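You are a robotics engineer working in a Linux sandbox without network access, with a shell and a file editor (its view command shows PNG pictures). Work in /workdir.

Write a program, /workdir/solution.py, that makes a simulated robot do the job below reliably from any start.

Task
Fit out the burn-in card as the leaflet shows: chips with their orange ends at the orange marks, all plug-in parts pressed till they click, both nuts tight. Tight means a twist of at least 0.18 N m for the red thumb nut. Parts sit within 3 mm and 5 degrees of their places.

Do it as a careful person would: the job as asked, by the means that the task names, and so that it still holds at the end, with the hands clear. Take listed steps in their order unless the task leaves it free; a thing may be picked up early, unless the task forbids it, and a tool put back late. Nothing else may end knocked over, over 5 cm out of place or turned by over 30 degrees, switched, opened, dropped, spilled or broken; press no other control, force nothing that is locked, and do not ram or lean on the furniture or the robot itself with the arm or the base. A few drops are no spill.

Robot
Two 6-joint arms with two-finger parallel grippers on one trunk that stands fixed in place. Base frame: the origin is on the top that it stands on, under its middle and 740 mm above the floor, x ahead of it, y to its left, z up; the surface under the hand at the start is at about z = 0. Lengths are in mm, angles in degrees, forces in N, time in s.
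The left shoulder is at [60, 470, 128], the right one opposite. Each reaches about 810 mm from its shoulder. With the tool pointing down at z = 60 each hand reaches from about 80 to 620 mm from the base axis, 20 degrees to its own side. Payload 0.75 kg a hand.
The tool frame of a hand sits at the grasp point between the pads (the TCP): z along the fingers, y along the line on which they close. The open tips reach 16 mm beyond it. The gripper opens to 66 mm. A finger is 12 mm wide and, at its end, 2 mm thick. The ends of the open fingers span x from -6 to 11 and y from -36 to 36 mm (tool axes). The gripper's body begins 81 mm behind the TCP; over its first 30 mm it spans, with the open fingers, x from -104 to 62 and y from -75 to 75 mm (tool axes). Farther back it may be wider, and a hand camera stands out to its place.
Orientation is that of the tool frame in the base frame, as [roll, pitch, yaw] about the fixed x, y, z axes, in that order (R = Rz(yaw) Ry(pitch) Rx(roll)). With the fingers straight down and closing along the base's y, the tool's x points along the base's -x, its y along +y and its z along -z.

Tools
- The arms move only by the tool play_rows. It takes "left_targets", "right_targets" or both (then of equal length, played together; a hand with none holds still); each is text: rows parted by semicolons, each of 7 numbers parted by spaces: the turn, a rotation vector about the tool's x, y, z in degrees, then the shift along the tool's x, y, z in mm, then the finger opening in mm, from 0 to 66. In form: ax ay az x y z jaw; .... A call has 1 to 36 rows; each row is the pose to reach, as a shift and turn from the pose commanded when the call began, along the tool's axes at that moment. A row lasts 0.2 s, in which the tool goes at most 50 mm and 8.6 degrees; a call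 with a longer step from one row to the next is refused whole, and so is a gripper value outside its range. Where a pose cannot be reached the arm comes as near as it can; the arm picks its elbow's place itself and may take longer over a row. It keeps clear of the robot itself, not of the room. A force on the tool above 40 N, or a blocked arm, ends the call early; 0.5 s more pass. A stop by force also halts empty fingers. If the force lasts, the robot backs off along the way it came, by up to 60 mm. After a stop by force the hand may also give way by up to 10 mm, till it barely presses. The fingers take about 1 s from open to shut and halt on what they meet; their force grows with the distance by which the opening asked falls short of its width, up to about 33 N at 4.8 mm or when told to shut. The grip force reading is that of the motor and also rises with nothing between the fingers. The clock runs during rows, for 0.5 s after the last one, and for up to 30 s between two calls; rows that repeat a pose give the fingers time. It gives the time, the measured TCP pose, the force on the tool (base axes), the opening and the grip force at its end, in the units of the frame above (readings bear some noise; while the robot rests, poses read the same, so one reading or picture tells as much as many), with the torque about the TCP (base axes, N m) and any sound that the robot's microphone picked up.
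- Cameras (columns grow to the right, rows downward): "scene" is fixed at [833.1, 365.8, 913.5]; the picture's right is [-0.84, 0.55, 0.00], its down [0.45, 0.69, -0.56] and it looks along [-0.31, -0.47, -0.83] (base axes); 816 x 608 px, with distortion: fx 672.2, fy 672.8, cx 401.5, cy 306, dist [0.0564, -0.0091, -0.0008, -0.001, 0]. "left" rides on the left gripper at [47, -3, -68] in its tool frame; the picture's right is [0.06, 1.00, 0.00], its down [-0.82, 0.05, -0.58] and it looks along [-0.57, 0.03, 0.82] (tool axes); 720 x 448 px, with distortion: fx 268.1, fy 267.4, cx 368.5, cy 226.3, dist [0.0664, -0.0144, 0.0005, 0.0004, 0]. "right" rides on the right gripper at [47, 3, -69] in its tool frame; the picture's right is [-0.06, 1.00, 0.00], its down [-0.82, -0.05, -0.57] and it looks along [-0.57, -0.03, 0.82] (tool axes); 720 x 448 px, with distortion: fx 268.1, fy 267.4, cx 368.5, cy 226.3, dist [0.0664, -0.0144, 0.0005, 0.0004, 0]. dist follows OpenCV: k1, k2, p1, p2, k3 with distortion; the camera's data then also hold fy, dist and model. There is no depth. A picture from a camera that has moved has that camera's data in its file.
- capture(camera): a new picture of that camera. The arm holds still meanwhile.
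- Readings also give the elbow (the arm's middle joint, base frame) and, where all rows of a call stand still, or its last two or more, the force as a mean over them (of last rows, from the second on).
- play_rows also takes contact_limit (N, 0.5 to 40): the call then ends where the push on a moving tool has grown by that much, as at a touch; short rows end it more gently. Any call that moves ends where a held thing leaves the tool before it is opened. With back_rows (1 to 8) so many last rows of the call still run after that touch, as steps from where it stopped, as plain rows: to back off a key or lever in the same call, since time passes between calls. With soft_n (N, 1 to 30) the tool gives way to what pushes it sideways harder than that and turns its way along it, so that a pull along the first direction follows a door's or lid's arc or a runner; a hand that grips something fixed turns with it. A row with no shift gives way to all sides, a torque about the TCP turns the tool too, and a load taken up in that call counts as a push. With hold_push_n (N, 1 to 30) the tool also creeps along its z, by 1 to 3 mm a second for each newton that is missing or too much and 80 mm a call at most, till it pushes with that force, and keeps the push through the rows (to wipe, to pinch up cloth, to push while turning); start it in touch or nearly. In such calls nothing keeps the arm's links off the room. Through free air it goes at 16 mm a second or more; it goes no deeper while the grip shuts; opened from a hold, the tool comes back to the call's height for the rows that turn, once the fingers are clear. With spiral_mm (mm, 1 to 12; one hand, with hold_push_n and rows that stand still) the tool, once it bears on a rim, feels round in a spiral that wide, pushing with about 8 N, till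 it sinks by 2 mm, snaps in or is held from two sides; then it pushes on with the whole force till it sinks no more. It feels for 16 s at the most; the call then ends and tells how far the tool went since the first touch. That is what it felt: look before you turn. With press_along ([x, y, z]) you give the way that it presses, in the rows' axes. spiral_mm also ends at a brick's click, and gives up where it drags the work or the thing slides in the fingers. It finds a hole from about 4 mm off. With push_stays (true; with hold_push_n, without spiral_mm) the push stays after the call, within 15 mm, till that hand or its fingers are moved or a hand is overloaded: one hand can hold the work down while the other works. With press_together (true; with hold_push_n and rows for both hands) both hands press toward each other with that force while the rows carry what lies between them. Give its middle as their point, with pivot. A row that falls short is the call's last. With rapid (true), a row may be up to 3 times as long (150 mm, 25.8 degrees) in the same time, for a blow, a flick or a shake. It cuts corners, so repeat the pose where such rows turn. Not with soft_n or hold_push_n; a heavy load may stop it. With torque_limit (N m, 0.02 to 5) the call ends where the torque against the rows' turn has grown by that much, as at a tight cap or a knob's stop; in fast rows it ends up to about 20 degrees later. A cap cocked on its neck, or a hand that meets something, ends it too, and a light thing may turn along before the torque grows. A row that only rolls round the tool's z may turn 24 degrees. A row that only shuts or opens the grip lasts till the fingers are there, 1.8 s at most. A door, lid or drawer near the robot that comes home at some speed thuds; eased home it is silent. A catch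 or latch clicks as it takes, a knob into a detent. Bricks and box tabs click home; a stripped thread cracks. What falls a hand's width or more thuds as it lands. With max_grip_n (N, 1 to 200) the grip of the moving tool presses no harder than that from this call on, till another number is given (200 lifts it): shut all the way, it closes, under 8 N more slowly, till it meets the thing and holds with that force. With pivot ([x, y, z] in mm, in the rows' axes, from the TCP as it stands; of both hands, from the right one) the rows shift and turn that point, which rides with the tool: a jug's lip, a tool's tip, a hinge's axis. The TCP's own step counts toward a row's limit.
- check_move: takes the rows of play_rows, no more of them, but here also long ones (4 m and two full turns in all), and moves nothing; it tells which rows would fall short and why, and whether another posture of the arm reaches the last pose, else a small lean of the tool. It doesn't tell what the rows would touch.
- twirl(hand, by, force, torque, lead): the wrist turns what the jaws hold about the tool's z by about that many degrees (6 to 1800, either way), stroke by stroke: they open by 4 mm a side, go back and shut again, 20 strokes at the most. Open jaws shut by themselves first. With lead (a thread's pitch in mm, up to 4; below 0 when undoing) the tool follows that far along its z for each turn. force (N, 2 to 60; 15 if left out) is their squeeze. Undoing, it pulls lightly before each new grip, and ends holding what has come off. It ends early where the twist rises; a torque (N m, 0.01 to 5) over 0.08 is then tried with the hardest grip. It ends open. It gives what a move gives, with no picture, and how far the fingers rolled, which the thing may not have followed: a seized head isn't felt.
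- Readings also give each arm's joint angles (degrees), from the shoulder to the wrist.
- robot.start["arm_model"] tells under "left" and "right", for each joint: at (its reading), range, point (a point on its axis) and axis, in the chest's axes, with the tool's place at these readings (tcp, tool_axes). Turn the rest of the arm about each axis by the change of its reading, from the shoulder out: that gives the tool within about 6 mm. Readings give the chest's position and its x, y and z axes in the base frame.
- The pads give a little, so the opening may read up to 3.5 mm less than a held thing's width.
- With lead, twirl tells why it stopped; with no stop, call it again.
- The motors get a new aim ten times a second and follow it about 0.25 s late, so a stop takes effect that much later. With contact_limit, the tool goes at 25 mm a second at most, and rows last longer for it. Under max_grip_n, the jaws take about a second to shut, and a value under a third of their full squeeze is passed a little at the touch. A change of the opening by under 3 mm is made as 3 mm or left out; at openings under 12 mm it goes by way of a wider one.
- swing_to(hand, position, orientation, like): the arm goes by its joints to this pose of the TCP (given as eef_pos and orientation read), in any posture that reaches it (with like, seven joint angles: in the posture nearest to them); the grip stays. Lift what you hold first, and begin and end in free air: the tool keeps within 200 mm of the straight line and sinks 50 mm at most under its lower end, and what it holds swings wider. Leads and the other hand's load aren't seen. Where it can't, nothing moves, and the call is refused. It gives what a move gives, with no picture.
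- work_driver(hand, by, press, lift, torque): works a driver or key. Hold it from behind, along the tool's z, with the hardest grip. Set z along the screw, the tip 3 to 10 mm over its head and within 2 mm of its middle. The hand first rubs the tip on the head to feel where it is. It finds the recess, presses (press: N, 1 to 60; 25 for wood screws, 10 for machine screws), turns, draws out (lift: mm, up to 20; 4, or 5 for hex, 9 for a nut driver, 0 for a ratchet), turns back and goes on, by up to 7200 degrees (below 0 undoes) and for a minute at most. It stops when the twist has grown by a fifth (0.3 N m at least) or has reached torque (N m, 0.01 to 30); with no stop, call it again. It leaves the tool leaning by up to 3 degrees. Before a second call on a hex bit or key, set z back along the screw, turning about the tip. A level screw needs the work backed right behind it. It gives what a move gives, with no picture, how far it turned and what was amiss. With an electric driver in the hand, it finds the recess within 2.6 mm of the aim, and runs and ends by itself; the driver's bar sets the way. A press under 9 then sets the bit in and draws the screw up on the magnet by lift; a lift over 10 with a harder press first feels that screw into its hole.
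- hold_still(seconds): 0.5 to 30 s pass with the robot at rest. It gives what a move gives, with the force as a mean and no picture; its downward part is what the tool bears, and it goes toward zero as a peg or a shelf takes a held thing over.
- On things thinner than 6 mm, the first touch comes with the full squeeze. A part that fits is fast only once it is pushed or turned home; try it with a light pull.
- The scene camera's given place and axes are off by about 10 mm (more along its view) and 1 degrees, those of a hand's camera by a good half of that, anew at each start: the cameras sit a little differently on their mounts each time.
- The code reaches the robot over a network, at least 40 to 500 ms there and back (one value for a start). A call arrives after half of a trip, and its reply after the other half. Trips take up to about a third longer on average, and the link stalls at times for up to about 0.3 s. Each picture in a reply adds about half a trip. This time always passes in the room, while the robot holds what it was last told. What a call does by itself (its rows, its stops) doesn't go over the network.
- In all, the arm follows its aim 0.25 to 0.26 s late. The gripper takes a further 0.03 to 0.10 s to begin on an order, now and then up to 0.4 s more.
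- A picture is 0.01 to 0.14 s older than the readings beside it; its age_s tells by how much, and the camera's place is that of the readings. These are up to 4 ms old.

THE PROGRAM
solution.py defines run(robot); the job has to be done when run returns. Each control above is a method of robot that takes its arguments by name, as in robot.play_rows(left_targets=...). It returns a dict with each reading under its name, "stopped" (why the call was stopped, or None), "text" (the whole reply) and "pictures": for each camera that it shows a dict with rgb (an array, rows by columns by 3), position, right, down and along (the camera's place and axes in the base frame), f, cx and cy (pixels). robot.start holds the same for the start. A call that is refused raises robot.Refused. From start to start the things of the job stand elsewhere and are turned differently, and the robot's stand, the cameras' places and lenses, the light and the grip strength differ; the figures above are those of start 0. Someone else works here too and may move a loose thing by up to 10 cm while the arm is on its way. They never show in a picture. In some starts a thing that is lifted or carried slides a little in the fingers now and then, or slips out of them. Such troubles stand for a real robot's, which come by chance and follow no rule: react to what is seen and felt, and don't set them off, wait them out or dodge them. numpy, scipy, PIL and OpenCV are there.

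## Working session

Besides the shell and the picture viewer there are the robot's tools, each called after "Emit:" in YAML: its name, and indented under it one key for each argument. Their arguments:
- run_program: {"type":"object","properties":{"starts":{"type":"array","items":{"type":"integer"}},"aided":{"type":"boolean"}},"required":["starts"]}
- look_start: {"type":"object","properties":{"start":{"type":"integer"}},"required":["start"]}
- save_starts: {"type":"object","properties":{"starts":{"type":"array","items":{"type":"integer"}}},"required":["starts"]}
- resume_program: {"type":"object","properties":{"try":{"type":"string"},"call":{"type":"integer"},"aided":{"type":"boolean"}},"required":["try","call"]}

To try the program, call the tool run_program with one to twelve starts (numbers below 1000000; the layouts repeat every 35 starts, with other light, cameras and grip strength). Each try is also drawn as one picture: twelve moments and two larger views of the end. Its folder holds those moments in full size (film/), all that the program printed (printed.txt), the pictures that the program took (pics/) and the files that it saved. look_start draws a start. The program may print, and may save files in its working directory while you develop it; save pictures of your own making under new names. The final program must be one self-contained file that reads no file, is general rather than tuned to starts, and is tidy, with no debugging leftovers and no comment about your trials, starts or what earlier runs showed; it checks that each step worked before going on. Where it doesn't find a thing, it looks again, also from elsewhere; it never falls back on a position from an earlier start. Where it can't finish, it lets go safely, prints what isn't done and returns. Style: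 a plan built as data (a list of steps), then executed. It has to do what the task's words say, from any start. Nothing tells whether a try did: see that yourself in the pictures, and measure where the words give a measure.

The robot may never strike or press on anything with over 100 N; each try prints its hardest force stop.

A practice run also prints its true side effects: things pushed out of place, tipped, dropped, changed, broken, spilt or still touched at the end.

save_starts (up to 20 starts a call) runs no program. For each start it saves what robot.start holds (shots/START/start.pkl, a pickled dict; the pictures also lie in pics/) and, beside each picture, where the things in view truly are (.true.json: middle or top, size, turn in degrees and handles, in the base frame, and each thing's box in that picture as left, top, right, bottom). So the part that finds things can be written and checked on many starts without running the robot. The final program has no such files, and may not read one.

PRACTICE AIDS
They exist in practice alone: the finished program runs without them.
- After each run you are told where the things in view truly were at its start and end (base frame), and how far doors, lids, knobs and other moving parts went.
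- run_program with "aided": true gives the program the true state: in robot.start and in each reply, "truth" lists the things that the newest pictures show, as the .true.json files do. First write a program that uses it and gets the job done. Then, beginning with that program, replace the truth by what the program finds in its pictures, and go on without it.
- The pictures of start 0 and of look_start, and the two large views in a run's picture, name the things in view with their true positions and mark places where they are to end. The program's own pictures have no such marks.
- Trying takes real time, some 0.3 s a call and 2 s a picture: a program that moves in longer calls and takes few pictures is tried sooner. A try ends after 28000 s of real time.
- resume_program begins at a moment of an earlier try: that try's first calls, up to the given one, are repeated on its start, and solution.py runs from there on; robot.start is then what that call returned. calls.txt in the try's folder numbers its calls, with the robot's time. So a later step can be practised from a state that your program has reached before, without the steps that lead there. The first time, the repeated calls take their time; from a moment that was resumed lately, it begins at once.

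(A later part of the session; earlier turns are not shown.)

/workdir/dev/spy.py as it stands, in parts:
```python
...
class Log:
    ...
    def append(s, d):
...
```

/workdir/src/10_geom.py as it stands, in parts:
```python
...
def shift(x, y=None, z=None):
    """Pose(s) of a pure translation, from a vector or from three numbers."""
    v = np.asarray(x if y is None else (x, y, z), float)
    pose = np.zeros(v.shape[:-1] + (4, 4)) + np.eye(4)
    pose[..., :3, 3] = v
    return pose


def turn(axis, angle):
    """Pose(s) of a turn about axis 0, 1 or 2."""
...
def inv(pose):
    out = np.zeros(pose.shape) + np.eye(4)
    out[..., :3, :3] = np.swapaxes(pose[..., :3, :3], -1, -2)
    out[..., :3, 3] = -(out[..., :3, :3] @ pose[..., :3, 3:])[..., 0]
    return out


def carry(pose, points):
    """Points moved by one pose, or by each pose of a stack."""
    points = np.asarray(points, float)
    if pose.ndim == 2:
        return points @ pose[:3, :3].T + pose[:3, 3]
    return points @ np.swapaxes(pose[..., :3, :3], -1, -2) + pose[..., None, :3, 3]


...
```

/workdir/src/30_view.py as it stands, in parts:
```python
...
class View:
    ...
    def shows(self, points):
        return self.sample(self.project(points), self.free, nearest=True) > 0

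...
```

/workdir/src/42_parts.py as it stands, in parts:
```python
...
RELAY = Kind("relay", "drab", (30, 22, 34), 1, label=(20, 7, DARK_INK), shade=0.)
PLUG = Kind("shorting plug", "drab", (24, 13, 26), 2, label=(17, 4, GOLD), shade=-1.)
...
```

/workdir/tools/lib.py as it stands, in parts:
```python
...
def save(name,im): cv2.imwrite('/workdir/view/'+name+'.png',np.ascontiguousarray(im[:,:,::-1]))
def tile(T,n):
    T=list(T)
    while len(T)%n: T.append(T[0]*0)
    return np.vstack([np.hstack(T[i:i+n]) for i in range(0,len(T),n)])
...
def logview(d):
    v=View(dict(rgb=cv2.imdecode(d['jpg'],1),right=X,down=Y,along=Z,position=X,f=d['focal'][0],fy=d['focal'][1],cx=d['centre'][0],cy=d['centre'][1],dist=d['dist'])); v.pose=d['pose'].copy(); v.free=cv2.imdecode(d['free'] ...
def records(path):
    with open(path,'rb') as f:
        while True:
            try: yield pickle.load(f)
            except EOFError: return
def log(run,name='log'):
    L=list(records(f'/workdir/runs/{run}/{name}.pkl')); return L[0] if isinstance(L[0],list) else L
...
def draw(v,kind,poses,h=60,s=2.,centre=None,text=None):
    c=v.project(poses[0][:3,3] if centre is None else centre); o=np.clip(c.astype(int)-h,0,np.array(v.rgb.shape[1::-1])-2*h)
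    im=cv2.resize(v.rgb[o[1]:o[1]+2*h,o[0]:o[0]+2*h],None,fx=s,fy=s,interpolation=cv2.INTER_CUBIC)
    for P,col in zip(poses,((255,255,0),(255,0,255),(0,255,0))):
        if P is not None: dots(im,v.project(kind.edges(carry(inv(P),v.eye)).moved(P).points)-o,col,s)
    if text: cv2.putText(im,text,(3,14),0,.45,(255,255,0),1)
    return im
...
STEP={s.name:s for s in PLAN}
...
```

```bash
cd /workdir/tools; cat > t.py <<'E'
from lib import *
last=None
for d in records('/workdir/runs/028_start39/log.pkl'):
    if d.get('tag')=='view' and d['n']>1745 and d['truth']:
        r=[t for t in (d['truth']['things'] if isinstance(d['truth'],dict) else d['truth']) if 'relay' in t['name']]
        s=r and (r[0]['centre'],r[0]['yaw'],r[0]['tilt'],r[0]['foot_top_z'])
        if s and s!=last: print(d['n'],s); last=s
E
python t.py; grep -n "heard" ../runs/028_start39/trace.txt | tail -5; ls ../runs/028_start39 ../runs/028_start39/film
```

```text
475:1533 2671s TEXT play_rows ['heard: snap']
505:1644 2873s TEXT play_rows ['heard: snap']
545:1797 3146s TEXT play_rows ['heard: snap']
563:1886 3298s TEXT play_rows ['heard: snap']
594:1987 3482s TEXT play_rows ['heard: snap']
../runs/028_start39:
calls.pkl
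calls.txt
film
film.png
log.pkl
pics
printed.txt
solution.py
states.pkl
trace.txt

../runs/028_start39/film:
00_0s.png
01_87s.png
02_176s.png
03_343s.png
04_657s.png
05_899s.png
06_1229s.png
07_1510s.png
08_2066s.png
09_2819s.png
10_3131s.png
11_3493s.png
```

```bash
cd /workdir/tools; cat > t.py <<'E'
from lib import *
T=[]
for d in records('/workdir/runs/028_start39/log.pkl'):
    if d.get('tag')=='view' and d['n']>1760:
        v=logview(d); card=[c for c in [d]][0]
        p=[p for n,p,s in d['parts'] if n=='relay']
        if p and v.shows(p[0][:3,3][None]).all() and np.linalg.norm(p[0][:3,3]-v.eye)<260: T.append(draw(v,RELAY,[p[0]],70,2.5,text=str(d['n'])))
    if d.get('tag')=='view' and d['truth'] and d['n']>1760: tr=d['truth']
print(len(T), [t['name'] for t in tr]); save('a',tile(T[:8],4))
E
python t.py
```

```text
7 ['burn-in card', 'heat sink', 'heat sink', 'heat sink', 'heat sink', 'clamp bar', 'chip carrier', 'chip carrier', 'chip carrier', 'chip carrier', 'yellow load module', 'red load module', 'white load module', 'blue load module', 'orange fuse holder', 'orange fuse holder']
```

View /workdir/view/a.png

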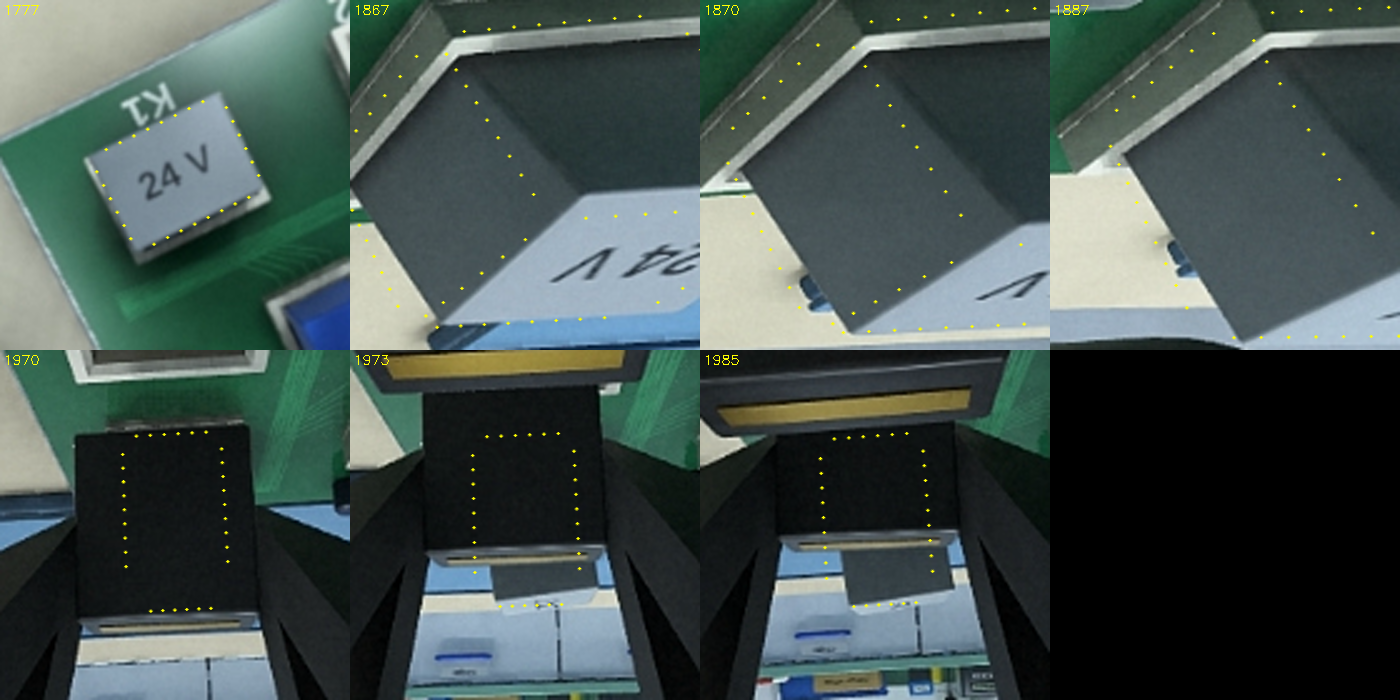

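```bash
cd /workdir/tools; cat > tilts.py <<'E'
from lib import *
cnt=collections.Counter()
for run in sorted(sum((glob.glob(f'/workdir/runs/{p}*') for p in sys.argv[1:]),[])):
    last={}
    for d in records(run+'/log.pkl'):
        if d.get('tag')=='view' and d['truth']:
            c=[t for t in d['truth'] if 'card' in t['name']]
            if not c: continue
            C=shift(*c[0]['centre'][:2],0)@turn(2,c[0]['yaw']-90); sites={s for n,p,s in d['parts'] if s}
            for t in d['truth']:
                p=carry(inv(C),t['centre'])
                for s in sites:
                    st=STEP[s]
                    if st.action is plug_in and np.linalg.norm(p[:2]-st.seat[:2,3])<6 and abs(p[2]-st.seat[2,3])<7: last[s]=(t['tilt'],(p-st.seat[:3,3]).round(1),d['n'])
    for s,v in last.items(): cnt[s[0],round(v[0])]+=1
    bad={s:v for s,v in last.items() if v[0]>2}
    if bad: print(run[-11:],bad)
print(sorted(cnt.items()))
E
python tilts.py 024 025 026 028
```

```text
/024_start2 {'R3': (5, array([-1.,  0.,  1.]), 1663), 'R4': (3, array([0., 1., 0.]), 1663)}
024_start21 {'R4': (5, array([-1.,  0.,  1.]), 1682)}
/024_start8 {'R4': (3, array([0., 0., 0.]), 1929)}
025_start48 {'R3': (3, array([ 0., -1.,  0.]), 1794)}
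025_start51 {'R3': (4, array([0.6, 0.2, 1. ]), 1747)}
026_start31 {'R4': (3, array([0., 0., 1.]), 1725)}
026_start33 {'R3': (4, array([0., 0., 1.]), 1933)}
026_start62 {'R4': (5, array([-2.,  0.,  1.]), 1833)}
028_start44 {'R4': (3, array([-0.3,  0.1,  0. ]), 2202)}
028_start54 {'R4': (3, array([1., 1., 0.]), 1808)}
028_start71 {'R3': (4, array([ 0., -1.,  0.]), 1956)}
028_start75 {'K1': (3, array([0., 1., 0.]), 1876)}
[(('F', 0), 21), (('F', 1), 56), (('F', 2), 7), (('J', 0), 1), (('J', 1), 3), (('J', 2), 1), (('K', 1), 2), (('K', 2), 1), (('K', 3), 1), (('R', 0), 62), (('R', 1), 99), (('R', 2), 5), (('R', 3), 6), (('R', 4), 3), (('R', 5), 3), (('U', 0), 186)]
```

```bash
cd /workdir/tools; awk '/== shorting plug at J2/{c++} c>=1' ../runs/028_start52/trace.txt | grep -v "  card\|label" | cut -c1-140 | sed -n '14,62p'
```

```text
1624 3087s   press force=18 strayed=[-0.  -0.2 -0.2] read=[ 13.2 -10.8  25.9] clicked=False
1625 3089s   press force=21 strayed=[-0.1 -0.  -0.3] read=[-0.9  0.2 23.9] clicked=False
1626 3091s   press force=24 strayed=[-0.1 -0.  -0.4] read=[-5.7  3.8 23.8] clicked=False
1626 3091s   note what=pressed left=2.9 clicked=False
1639 3113s   note what=tamp over=-5.9 lean=25.1
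1641 3117s MISHAP the shorting plug does not click into J2
1641 3117s == recover
1642 3119s == shorting plug at J2
1646 3127s   refit shorti n2 m0.29 tilt1 [488.3 -10.9  38.5] moved 19
1648 3134s   refit shorti n3 m0.38 tilt24 [487.6 -10.8  36.4] moved 19
1648 3134s MISHAP the shorting plug is not where it was
1648 3134s == recover
1693 3256s   refit shorti n2 m0.00 tilt3 [578.5 254.   20. ] moved 9
1693 3256s   note what=found kind=shorting plug at=[573.1 247.2  22.1] score=34.6 kept=False
1715 3312s   refit shorti n2 m0.01 tilt27 [578.8 256.6  20.1] moved 17
1715 3312s   note what=found kind=shorting plug at=[580.9 239.2  19.8] score=40.5 kept=False
1725 3337s   refit shorti n2 m0.00 tilt2 [582.8 287.3  23.5] moved 11
1725 3337s   note what=found kind=shorting plug at=[573.  290.5  25.4] score=31.8 kept=False
1738 3366s   refit shorti n2 m0.48 tilt32 [488.2 -10.4  34.3] moved 1
1743 3379s   refit shorti n3 m0.49 tilt29 [487.7 -10.2  35.2] moved 1
1743 3379s   note what=found kind=shorting plug at=[488.  -11.   35.2] score=53.2 kept=False
1871 3683s == shorting plug at J2
1871 3683s MISHAP the shorting plug is not to be found
1871 3683s == recover
1896 3751s   note what=found kind=shorting plug at=[487.7 -10.4  35.4] score=63.3 kept=True
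1896 3751s == shorting plug at J2
1900 3763s   refit shorti n2 m0.51 tilt30 [488.2  -9.5  34.9] moved 1
1905 3776s   refit shorti n3 m0.49 tilt34 [488.3 -10.   35.2] moved 1
1905 3776s MISHAP the shorting plug is not where it was
1907 3784s == end
```

```bash
cd /workdir/tools; awk '/== shorting plug at J2/{c++} c>=1' ../runs/028_start52/trace.txt | grep -v "label\|refit" | cut -c1-140 | sed -n '4,17p'; cat > t.py <<'E'
from lib import *
T=[]
for d in records('/workdir/runs/028_start52/log.pkl'):
    if d.get('tag')=='cardfit': C=d['pose']
    if d.get('tag')=='view' and 1605<d['n']<1650:
        v=logview(d); v.rgb=(255*(v.rgb/255.)**.7).astype(np.uint8); S=C@STEP['J2'].seat
        T.append(draw(v,PLUG,[S]+([d['tool']@d['held'][1]] if d['held'] else []),80,2.2,text=str(d['n'])))
save('a',tile(T[:8],4))
E
python t.py
```

```text
1601 3052s   hold [-1.3  0.2  1.8  0.2  0.1 -0.2] [-0.5  0.2  2.6  0.2  5.2 -0.2] [(17, 18), (18, 18)]
1601 3052s   card [-0.9 -0.8  0.1  0.1 -0.2  0. ] 63 86
1604 3055s   hold [-0.8 -0.   1.7  0.1 -0.1 -0.1] [-1.2  0.2  2.4  0.2 11.6 -0.1] [(13, 18), (18, 18)]
1604 3055s   card [-0.1 -1.3 -0.4  0.  -0.3  0.1] 63 80
1608 3061s   hold [ 0.3  0.   1.   0.  -2.5 -0.1] [ 0.6  0.1  0.6  0.  -2.9 -0. ] [(18, 18), (18, 18)]
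1608 3061s   card [ 0.1 -1.2 -0.5 -0.1 -0.5  0.1] 57 71
1611 3065s   hold [ 1.4 -0.   0.8  0.  -3.1 -0.1] [ 1.7 -0.1  0.3  0.1 -3.6 -0.2] [(17, 18), (18, 18)]
1611 3065s   card [ 0.  -1.2 -0.4 -0.1 -0.5  0.1] 57 73
1617 3076s   line hop=(0, 0) error=[-0.2  0.4 -2.  -0.2 -0.1  0.1]
1620 3081s   touch below=3.3 error=[-0.5  1.2 -3.3 -0.   0.  -0. ]
1622 3083s   hold [ 1.6 -0.   0.7  0.  -3.1 -0.2] [ 1.3 -0.   0.3  0.  -5.3 -0.1] [(14, 18), (17, 18)]
1622 3083s   touch below=3.9 corner=3.9 error=[-0.5  1.4 -3.9 -0.1  0.1 -0.1] clicked=False
1623 3085s   press force=14 strayed=[-0.1 -0.1 -0.1] read=[ 6.5 -5.6 19.5] clicked=False
1624 3087s   press force=18 strayed=[-0.  -0.2 -0.2] read=[ 13.2 -10.8  25.9] clicked=False
```

View /workdir/view/a.png

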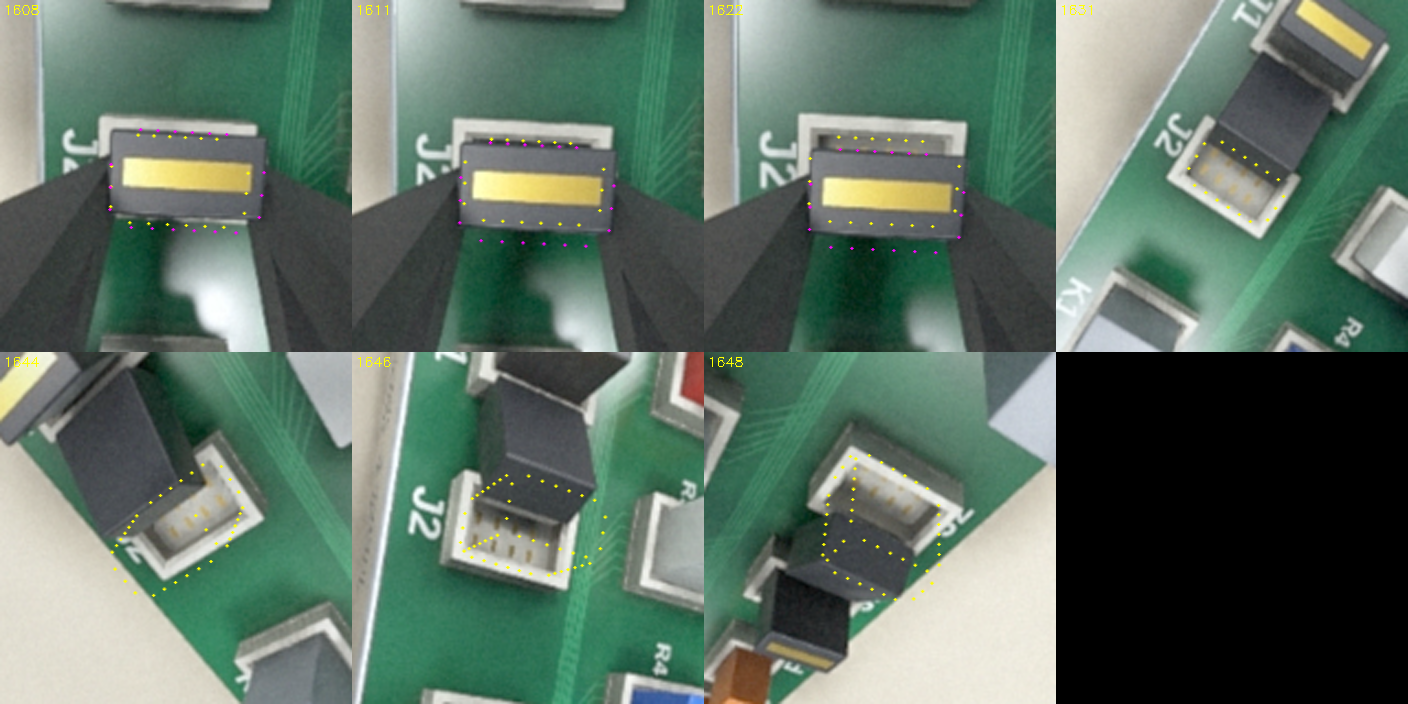

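```bash
cd /workdir; ls; wc -l src/*.py; cat src/87_fitting.py
```

```text
__pycache__
build.sh
dev
drops.txt
pics
runs
shots
solution.py
src
src_bak012
src_bak022
src_bak025
src_bak026
start0
tools
view
    20 src/00_head.py
    87 src/10_geom.py
    56 src/20_kin.py
   221 src/30_view.py
    49 src/40_card.py
   154 src/42_parts.py
    74 src/45_hand.py
    61 src/50_calibration.py
    59 src/55_space.py
   289 src/60_arm.py
   149 src/65_room.py
   186 src/68_finding.py
   163 src/70_planner.py
   208 src/80_bench.py
   211 src/82_looking.py
   218 src/85_handling.py
   189 src/87_fitting.py
   115 src/88_nuts.py
   125 src/90_plan.py
  2634 total


# ---------------------------------------------------------------- fitting parts to the card

GAP = 3.5  # how far over a rim or a stud a part is lined up
HOPS = ((0, 0), (0, 0), (1, 0), (-1, 0), (0, .9), (0, -.9), (1, .9), (-1, -.9), (1, -.9), (-1, .9), (2, 0), (-2, 0))
HELD_PUSHES = (14, 18, 21, 24)
BARE_PUSHES = ((12, 18, 24, 30), (12, 20, 38), (12, 20, 48))  # three tries, as a stop by force may cut one short


def line_up(bench, arm, card, seat, rim):
    """Holds the part just over a rim that lies that high above its seat. Gives the card's pose as it was last seen."""
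    for _ in range(5):
        view, before = arm.capture(), arm.tool
        sight_hold(bench, arm, view)
        card, q = sight_card(bench, arm, view, card), arm.model.joints(bench.card @ seat @ inv(arm.hold))
        if not (arm.reaches(q) and bench.space().clearance(arm.model.frames(q), finger_points(arm.width), 0) > -2.5):
            raise Mishap(f"the {arm.part.kind.name} has slid too far in the fingers")
        arm.approach(shift(0, 0, rim) @ card @ seat @ inv(arm.hold), foot_of(arm), GAP)
        if apart(before, arm.tool)[0] < 4:
            return card
    raise Mishap(f"the {arm.part.kind.name} does not line up with its place")


def proud(arm, place):
    """How far the held part's highest corner is from being down at a place."""
    return (arm.part.kind.solid(arm.tool @ arm.hold) - arm.part.kind.solid(place))[:, 2].max()


def entries(bench, arm, seat, rim, push=0):
    """Lowers the held part past a rim, feeling for the way in. Yields its place whenever it seems to have entered."""
    card, depth = bench.card, 4 if push else np.clip(rim - 4, 6, 11)
    bring(bench, arm, card @ seat, rim + 22)
    for along, across in HOPS:
        card = line_up(bench, arm, card, seat, rim)
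        place, tool, foot = card @ seat, card @ seat @ inv(arm.hold), foot_of(arm)
        floor, sideways = carry(tool, foot)[2], unit(tool[:3, 1] * (1, 1, 0))
        tool = shift(across * sideways + along * np.cross(sideways, Z) + rim * Z) @ tool
        arm.trim(tool, foot, turning=min(2, arm.part.kind.size[0] / 57))
        LOG.append(dict(tag="line", hop=(along, across), error=offset(tool @ shift(foot), arm.tool @ shift(foot))))
        arm.lower(floor + rim - depth, foot)
        touch, aim = arm.height(foot) - floor, arm.aim
        LOG.append(dict(tag="touch", below=rim - touch, error=offset(tool @ shift(foot), arm.tool @ shift(foot))))
        if touch > rim + 5:
            arm.part.oriented = False
            bench.lost.append(place[:3, 3])
            raise Mishap(f"the {arm.part.kind.name} meets something over its place")
        if push:
            arm.press(arm.tool, push, foot)
        sight_hold(bench, arm, arm.capture())
        LOG.append(dict(tag="touch", below=rim - arm.height(foot) + floor, corner=rim - proud(arm, place), error=offset(tool @ shift(foot), arm.tool @ shift(foot)), clicked=arm.clicked))
        if arm.clicked or proud(arm, place) < rim - (.7 if push else min(.45 * depth, 3.5)):
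            yield place
        arm.ease(aim, rest=0)
        arm.hang(floor + rim + GAP, foot)


def press_home(arm, point, pushes):
    """Presses harder and harder, till a click is heard, the tool strays, or the force is too much for the arm."""
    contact = arm.tool
    with contextlib.suppress(Mishap):
        for force in pushes:
            if arm.clicked or arm.part and np.linalg.norm(arm.force) > 35:
                break
            arm.press(contact, force, point, 3 if arm.part else 1)
            strayed = carry(arm.tool, point) - carry(contact, point)
            LOG.append(dict(tag="press", force=force, strayed=strayed, read=arm.force, clicked=arm.clicked))
            if np.linalg.norm(strayed[:2]) > 1.8 or strayed[2] < -8:
                break


def sight_seat(bench, arm, view, part, seat):
    """Measures a part on the card. Gives how it is nudged off its seat, or None where it is not there."""
    card = sight_card(bench, arm, view, bench.card)
    part.pose = card @ inv(bench.card) @ part.pose
    seen = measure(bench, part, view, (1.5, 1.5, .7, .5, .5, 2))
    part.pose = bench.card @ inv(card) @ (part.pose if seen is None else seen)
    LOG.append(dict(tag="off", error=None if seen is None else offset(card @ seat, seen)))
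    return None if seen is None else offset(card @ seat, seen)


def sits_right(bench, part, seat, views):
    """Whether a part sits right, by the last picture or else by new ones. If it does not, it counts as loose."""
    for fresh in (not views, True, True):
        if fresh:
            look_anew(bench, part.pose[:3, 3], 150, views)
        part.pose = bench.card @ seat
        off = sight_seat(bench, bench.active, views[-1], part, seat)
        if off is not None and np.linalg.norm(off[:3]) < 2.5 and np.linalg.norm(off[3:5 + (part.kind is not NUT)]) < 4:
            return True
    bench.done.discard(part.site)
    part.site, part.oriented = None, False
    return False


def tamp(bench, part, seat):
    """Presses a part that stands in its socket with the shut fingertips. Tells whether it is home.

    A click between two calls goes unheard, so a part that is fully down and bears the hardest push is home, too.
    """
    pokes, arms = Grasps.pokes(part.kind), list(bench.arms.values())
    costs = np.array([hold_costs(arm, bench.space(part), part.pose[None], pokes, 2.)[0] for arm in arms])
    which, how = np.unravel_index(costs.argmin(), costs.shape)
    arm, poke = bench.use(arms[which].side), inv(bench.card) @ part.pose @ pokes.poses[how]
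    arm.travel(arm.model.joints(shift(0, 0, HOVER) @ bench.card @ poke), bench.space(), OPEN)
    tool, arm.clicked, down = sight_card(bench, arm, arm.capture(), bench.card) @ poke, False, False
    home = carry(tool, TIP)[2] - offset(bench.card @ seat, part.pose)[2]
    arm.grip(0)
    for pushes in BARE_PUSHES:
        arm.approach(tool, TIP, 6)
        arm.trim(tool, TIP, .5)
        left = arm.lower(home - 4, TIP) - 4
        LOG.append(dict(tag="note", what="tamp", over=left, lean=np.degrees(np.arccos(-tool[2, 2]))))
        if standing := -2 < left < 4.8:
            down |= abs(left) < 1.3
            press_home(arm, TIP, pushes)
        arm.relax()
        if arm.clicked or not standing:
            break
        arm.rise(12, 8)
        arm.regain_aim()
    with contextlib.suppress(Mishap):
        arm.rise(HOVER, 8)
    return arm.clicked or down


def found_in(bench, step):
    """The part that already stands in a step's place, the right way round; or None."""
    seats = bench.card @ step.seat @ step.kind.equals
    for part in loose_parts(bench, seats[0])[:1]:
        if part.kind is step.kind and apart(part.pose, seats[0])[0] < 10 and inspect(bench, part):
            off = offset(seats, part.pose)
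            if ((np.linalg.norm(off[:, :2], axis=1) < 2.5) & (np.linalg.norm(off[:, 3:], axis=1) < 6)).any():
                return part
    return None


def insert(bench, step):
    """Sets a part into its socket and presses it till it clicks, with bare fingertips if the grip does not manage."""
    arm, seat = fetch(bench, step.kind, step.seat)
    for place in entries(bench, arm, seat, step.rim, 10):
        press_home(arm, foot_of(arm), HELD_PUSHES)
        left = proud(arm, place)
        LOG.append(dict(tag="note", what="pressed", left=left, clicked=arm.clicked))
        if arm.clicked or left < min(4.5, step.rim - 1.5):
            part = let_go(bench, arm, shift(0, 0, 0 if arm.clicked else left) @ bench.card @ seat)
            if arm.clicked or tamp(bench, part, seat):
                return part
            part.oriented = False
            break
    raise Mishap(f"the {step.kind.name} does not click into {step.name}")


def plug_in(bench, step):
    part = found_in(bench, step)
    if part is None or not tamp(bench, part, step.seat):
        part = insert(bench, step)
    part.pose, part.site = bench.card @ step.seat, step.name


def lower_on(bench, step):
    """Lowers a part over what is to keep it in place, lets go, and sees that it sits right."""
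    arm, seat = fetch(bench, step.kind, step.seat)
    for place in entries(bench, arm, seat, step.rim):
        foot, tool = foot_of(arm), place @ inv(arm.hold)
        if (left := arm.height(foot) - carry(tool, foot)[2]) > 10:
            descend(arm, tool, Z, left, foot)
        arm.lower(carry(tool, foot)[2] - 3, foot)
        LOG.append(dict(tag="note", what="laid", left=proud(arm, place), error=offset(place, arm.tool @ arm.hold)))
        if offset(place, arm.tool @ arm.hold)[2] < 2.5:
            part = let_go(bench, arm, bench.card @ seat)
            if sits_right(bench, part, seat, [arm.capture()]):
                return part
            break
    raise Mishap(f"the {step.kind.name} does not go down at {step.name}")


def lay_on(bench, step):
    part = found_in(bench, step)
    if part is None or not sits_right(bench, part, step.seat, []):
        part = lower_on(bench, step)
    part.site, part.seat = step.name, step.seat


def check_sinks(bench, _):
    """Nothing holds the heat sinks down yet, and later they cannot be put right."""
    for part in [part for part in bench.parts if part.kind is SINK and part.site]:
        if not sits_right(bench, part, part.seat, []):
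            raise Mishap("a heat sink has shifted")
```

```bash
cd /workdir; cat src/85_handling.py; cat src/90_plan.py
```

```text
# ---------------------------------------------------------------- picking up and setting down


def centred(hold, grasp):
    """A part's pose in the hand once the pads have squared and centred it, given the grasp that was meant."""
    slide = offset(inv(grasp), hold)
    return nudge(inv(grasp), slide * (1, 0, 1, 0, 1, 0))


def descend(arm, tool, up, depth, point=TIP):
    """Takes a point of the tool down along `up` to a pose, in stages that are short enough for the shoulder's arc.

    Gives how far it has stayed above it.
    """
    stray = depth * np.linalg.norm(unit(arm.slopes(point)[:3, 1]) + up)
    for height in np.linspace(depth, 0, int(stray / 2.4) + 2)[1:]:
        goal = shift(height * up) @ tool
        arm.trim(goal, point, .6)
        if arm.lower(carry(goal, point)[2], point) > 2.5:
            break
    return arm.height(point) - carry(tool, point)[2]


def pick(bench, part, move):
    """Takes a part, aiming by a last look at it."""
    arm, skew = bench.use(move.arm.side), twist(move.skew)
    up = upward(part.pose @ skew)
    arm.travel(arm.model.joints(shift(HOVER * up) @ part.pose @ skew @ move.grasp), bench.space(), OPEN)
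    view = arm.capture()
    check_neighbours(bench, view, part)
    if (seen := measure(bench, part, view)) is None:
        part.oriented = False
        raise Mishap(f"the {part.kind.name} is not where it was")
    tool = seen @ skew @ move.grasp
    depth = part.kind.solid(seen)[:, 2].max() - carry(tool, finger_points(0))[:, 2].min()
    arm.approach(tool, TIP, depth + 4, move.width + move.gape)
    left = descend(arm, tool, up, depth)
    if left < -1.5:
        arm.hang(carry(tool, TIP)[2], TIP)
    LOG.append(dict(tag="note", what="pick", error=offset(tool @ shift(TIP), arm.tool @ shift(TIP)), depth=depth))
    if left > 2.5:
        part.oriented = False
        raise Mishap(f"the fingers met something beside the {part.kind.name}")
    arm.grip(0)
    if not -5 < arm.width - move.width < 2.5 + max(move.gape - GAPE, 0):
        arm.grip(max(arm.width, move.width) + GAPE)
        part.oriented = False
        raise Mishap(f"the fingers did not close on the {part.kind.name} as they should")
    arm.part, arm.held_width, arm.clicked = part, move.width, False
    arm.grasped = arm.hold = centred(inv(arm.tool) @ seen @ skew, move.grasp)
    bench.parts.remove(part)
    if part.kind is BAR and 12 < seen[2, 3] < 30 and not bench.fixtures:
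        bench.fixtures.append(BAR.solid(shift(0, 0, -BAR.size[2]) @ seen))  # its supports
    arm.glide(shift(HOVER * up) @ tool, 12)


def unbiased(hold, grasped):
    """Where one face is all that shows of a held part, a bevel can make it look smaller, and so up to 3 mm farther away."""
    ray = unit(grasped[:3, 3] - SIGHT[:3, 3])
    farther = np.clip(offset(grasped, hold)[:3] @ ray, -1, 3)
    return shift(-farther * ramp(np.abs(ray @ grasped[:3, :3]).max(), .9, .94) * ray) @ hold


def sight_hold(bench, arm, view):
    """Measures how the part sits between the fingers. It is taken to have slid only where that fits clearly better."""
    kind, tool = arm.part.kind, arm.tool
    if arm.width < arm.held_width - 5:
        raise Mishap(f"the {kind.name} has slipped out of the fingers")
    part = Part(kind, tool @ arm.hold)
    view = view.unmasked(view.pose).without([other.solid() for other in bench.parts if other.may_hide(part, view.eye)], 4)
    axes = np.kron(np.eye(2), tool[:3, :3])

    def fit(hold, spread, radii=(4, 3, 2, 2)):
        found = fit_edges([view], kind.edges, tool @ hold, axes @ np.diag(spread) ** 2 @ axes.T, radii, least=4.)
        if kind is BAR:  # from the hand, its ends show too poorly to tell a slide along it
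            found.pose = found.pose @ shift(X * (carry(inv(found.pose) @ tool, TIP) - carry(inv(arm.grasped), TIP)))
        return found

    slides = [(x, 0, z, 0, angle, 0) for x, z, angle in steps_around(1, (4, 4, 5)) * (2.5, 2.5, 1.5 if kind is BAR else 5)]
    holds = nudge(arm.grasped, np.array(slides))
    likeliest = np.argsort(-match(view, kind, tool @ holds)[0])[:8]
    held = max(fit(arm.grasped, [1.5, .5, 1.5, .5, 1, .5]), fit(arm.hold, [.5, .3, .5, .3, .5, .3], (1.5, 1.5)),
               key=lambda fit: fit.hits)
    slid = max((fit(hold, [2, .5, 2, .5, 4, .5]) for hold in [arm.grasped, *holds[likeliest]]),
               key=lambda fit: fit.hits * fit.share - .2 * np.linalg.norm(offset(tool @ arm.grasped, fit.pose)))
    LOG.append(dict(tag="hold", kind=kind.name, was=arm.grasped, hold=inv(tool) @ held.pose, slid=inv(tool) @ slid.pose, tool=tool, hits=[(f.hits, f.seen) for f in (held, slid)]))
    if slid.hits > 1.15 * held.hits + 3 and slid.share > max(held.share + .15, .45):
        arm.grasped = arm.hold = inv(tool) @ slid.pose
    else:
        arm.hold = unbiased(inv(tool) @ held.pose, arm.grasped) if held.share > .35 else arm.grasped


def sight_card(bench, arm, view, card):
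    """Where the card stands by a picture from close by, in the arm's own reckoning; as it was last known, if it is hidden."""
    solids = [part.solid() for part in bench.parts] + ([arm.part.kind.solid(arm.tool @ arm.hold)] if arm.part else [])
    views = [view.without(solids)]
    fit = fit_edges(views, card_edges, card, [1.5, 1.5, 1.5, .3, .3, .4], (7, 5, 3, 2, 2))
    if fit.seen < 16:
        return card
    if fit.share < .55:
        starts = [card @ shift(x, y, 0) @ turn(2, yaw / 3) for x, y, yaw in steps_around(7, (2, 2, 1))]
        fit = best_fit(views, card_edges, starts, [6, 6, 1.5, .3, .3, 2], (10, 7, 5, 3, 2, 2), .65)
    LOG.append(dict(tag="cardfit", pose=fit.pose, hits=fit.hits, seen=fit.seen))
    if fit.share < .5 or fit.hits < 8:
        bench.card_lost = True
        raise Mishap("the card is not where it was")
    if (np.array(apart(level(fit.pose), bench.card)) > (3.5, 1)).any():
        bench.move_card(fit.pose)
    return fit.pose


def foot_of(arm):
    """The middle of the held part's lower face, in the tool's frame."""
    pose = arm.tool @ arm.hold
    up = upward(pose)
    return carry(inv(arm.tool), pose[:3, 3] + up * ((arm.part.kind.solid(pose) - pose[:3, 3]) @ up).min())


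def bring(bench, arm, place, height):
    """Carries the held part to some height over a place."""
    arm.travel(arm.model.joints(shift(0, 0, height) @ place @ inv(arm.hold)), bench.space())


def let_go(bench, arm, pose):
    """Opens the fingers and lifts the hand off the part, which is left at that pose."""
    part = arm.part
    arm.relax()
    arm.grip(max(arm.held_width, arm.width + 2) + GAPE - 2)
    arm.part, part.pose = None, pose
    bench.parts.append(part)
    with contextlib.suppress(Mishap):  # the next travel begins by lifting, too
        arm.rise(HOVER - 5, 8)
    return part


def set_down(bench, arm, place):
    """Stands the held part on the table or a tray."""
    bring(bench, arm, place, HOVER)
    sight_hold(bench, arm, arm.capture())
    tool, foot = place @ inv(arm.hold), foot_of(arm)
    arm.approach(tool, foot, 6)
    arm.trim(tool, foot, 1.2)
    left = arm.lower(carry(tool, foot)[2] - 5, foot) - 5
    LOG.append(dict(tag="down", error=offset(tool, arm.tool), left=left))
    if left > 9:
        raise Mishap(f"something lies where the {arm.part.kind.name} was to be set down")
    return let_go(bench, arm, shift(offset(tool, arm.tool)[:3] * (1, 1, 0)) @ place)


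def put_aside(bench, arm):
    """Sets the held part down wherever the hand can do so most easily, or at worst where it came from."""
    part, space, origin = arm.part, bench.space(), arm.part.pose
    sight_hold(bench, arm, arm.capture())
    pose = arm.tool @ arm.hold
    places = np.vstack([origin[None], bench.places(Part(part.kind, pose), anyhow=True)])
    grasp = Grasps(inv(arm.hold)[None], np.array([arm.held_width]), np.zeros(1))
    for lift in (0, 4, 10):
        costs = hold_costs(arm, space, shift(0, 0, lift) @ places, grasp, .25)[:, 0]
        costs += apart(pose, places)[0] / 400 + (places[:, 2, 2] < .5) * (.3 + part.kind.squat)
        costs[0] += 5
        if np.isfinite(costs).any():
            return set_down(bench, arm, places[costs.argmin()])
    raise Mishap(f"there is nowhere to set the {part.kind.name} down")


def clear_away(bench, part, pose):
    """Moves an inspected part well away from a pose, or at least out of a tight corner. Tells whether a hand could."""
    arms, space, places = list(bench.arms.values()), bench.space(part), bench.places(part, anyhow=True)
    if move := plan_move(arms, space, part, places[apart(pose, places)[0] > 120], [], .25):
        pick(bench, part, move)
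        set_down(bench, move.arm, move.place)
    elif move := plan_prying(arms, space, part):
        LOG.append(dict(tag="note", what="pry", skew=move.skew, cost=move.cost))
        pick(bench, part, move)
        put_aside(bench, move.arm).oriented = False
    return bool(move)


def loose_parts(bench, pose):
    """The parts that are not fitted yet, nearest to a pose first."""
    return sorted((part for part in bench.parts if not part.site), key=lambda part: apart(part.pose, pose)[0])


def fetch(bench, kind, seat):
    """Brings a loose part into a hand in a grasp that suits a seat. Gives the arm, and the seat as that grasp turns it."""
    for part in loose_parts(bench, bench.card @ seat)[::-1]:
        if part.kind is not kind and bench.on_card(part.pose[:3, 3]):
            inspect(bench, part)
            clear_away(bench, part, bench.card)
    loose = [part for part in loose_parts(bench, bench.card @ seat) if part.kind is kind]
    if not loose:
        raise Mishap(f"the {kind.name} is not to be found")
    loose = [part for part in loose if bench.on_card(part.pose[:3, 3])] or loose
    for part in loose:
        for _ in range(10):
            if not inspect(bench, part):
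                if clear_away(bench, part, part.pose):
                    continue
                break
            goals = bench.card @ seat @ kind.equals
            moves = (plan_move(list(bench.arms.values()), bench.space(part), part, goals, bench.places(part, anyhow), 1.)
                     for anyhow in (False, True))
            move = next(filter(None, moves), None)
            LOG.append(dict(tag="move", kind=kind.name, pose=part.pose, move=move and (move.arm.side, move.grasp, move.width, move.place, move.final, move.cost)))
            if move is None:
                break
            pick(bench, part, move)
            if move.final:
                return move.arm, inv(bench.card) @ move.place
            set_down(bench, move.arm, move.place)
    for part in loose_parts(bench, loose[0].pose)[:3]:
        if (part.kind is not BAR or part is loose[0]) and apart(part.pose, loose[0].pose)[0] < 100:
            inspect(bench, part)
            if clear_away(bench, part, loose[0].pose):
                break
    raise Mishap(f"no hand can get at the {kind.name}")


# ---------------------------------------------------------------- the plan

TRIES = 8  # for each step


@dataclass(eq=False)
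class Step:
    """One line of the plan."""
    name: str
    action: callable
    kind: Kind = None
    seat: np.ndarray = None  # the pose of the fitted part in the card's frame
    rim: float = 0.  # how high over its seat the part meets what keeps it in place
    after: str = None  # the step whose work this one finishes

    def __str__(self):
        return f"{self.kind.name} at {self.name}" if self.kind else self.name


def seat_of(kind, place, foot, yaw=0):
    return shift(*place[:2], BOARD_Z + foot - kind.foot) @ turn(2, yaw)


def plugging(name, kind, foot=1.4, yaw=0):
    return Step(name, plug_in, kind, seat_of(kind, SOCKETS[name], foot, yaw), SOCKETS[name][4] - foot)


def laying(name, kind, place, foot, rim, yaw=0):
    """The heights of the part's foot and of the rim count from the board."""
    return Step(name, lay_on, kind, seat_of(kind, place, foot, yaw), rim - foot)


def find_bearings(bench, _):
    bench.clear_view()
    bench.take_bearings()


def calibrate(bench, step):
    bench.calibrate(step.name.split()[1])


def find_all(bench, _):
    recognise(bench, survey(bench))
    search(bench)


PLAN = [
    Step("find the card", find_bearings),
    Step("calibrate left arm", calibrate),
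    Step("calibrate right arm", calibrate),
    Step("find the parts", find_all),
    *[plugging(name, CHIP, foot=.7) for name in ("U1", "U2", "U3", "U4")],
    *[laying(f"the top of {name}", SINK, SOCKETS[name], 10.4, 15.5) for name in ("U1", "U2", "U3", "U4")],
    Step("check the heat sinks", check_sinks),
    laying("the studs", BAR, np.mean(list(STUDS.values()), 0), 38.4, STUD_TOP - BOARD_Z, yaw=90),
    *[laying(name, NUT, place, 55.4, STUD_TOP - BOARD_Z) for name, place in STUDS.items()],
    *[Step(f"run the nut at {name} down", run_down, after=name) for name in ("S1", "S2")],
    *[Step(f"{verb} the nut at {name}", tighten, seat=seat_of(NUT, STUDS[name], 48.4), after=name)
      for verb in ("tighten", "retighten") for name in ("S2", "S1")],
    plugging("R1", YELLOW_LOAD),
    plugging("R2", RED_LOAD),
    plugging("R3", WHITE_LOAD),
    plugging("R4", BLUE_LOAD),
    plugging("F1", FUSE, yaw=90),
    plugging("F2", FUSE, yaw=90),
    plugging("K1", RELAY, yaw=90),
    plugging("J1", PLUG),
    plugging("J2", PLUG),
]


def free_hands(bench):
    """Gets the hands empty and into free air."""
    arm = max(bench.arms.values(), key=lambda arm: (bool(arm.part), arm is bench.active))
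    if arm.part:
        arm.relax()
        arm.grip(0)
        if arm.width < arm.held_width - 5:
            bench.lost.append((arm.tool @ arm.hold)[:3, 3])
            arm.part = None
    elif 10 < arm.width < OPEN - 5 and arm.jaw < arm.width - 3:
        arm.grip(arm.width + GAPE)
    if carry(arm.tool, TIP)[2] < STUD_TOP + 20:
        arm.rise(HOVER, 8)
    if bench.card_lost:
        bench.find_card_again()
    if arm.part:
        put_aside(bench, bench.use(arm.side))


def recover(bench):
    """Makes ready for another try."""
    if "find the card" in bench.done:
        free_hands(bench)
    if "find the parts" in bench.done:
        search(bench)


def withdraw(bench):
    """Sets down whatever is held, and parks both hands."""
    for _ in range(TRIES * ("find the card" in bench.done)):
            free_hands(bench)
            bench.use(None)
            return


def run(robot):
    bench, mishaps, troubled = Bench(robot), collections.Counter(), False
    while (undone := [step for step in PLAN if step.name not in bench.done]) and mishaps[undone[0]] < TRIES:
        step = undone[0]
        try:
            if troubled:
                recover(bench)
            troubled = False
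            step.action(bench, step)
            bench.note_done(step.name)
        except Exception as mishap:  # whatever it is, the hands have to be freed
            print(f"{step}: {mishap}")
            bench.note_mishap()
            mishaps[step], troubled = mishaps[step] + 1, True
    withdraw(bench)
    print("Not done: " + "; ".join(map(str, undone)) if undone else "The card is fitted out.")
```

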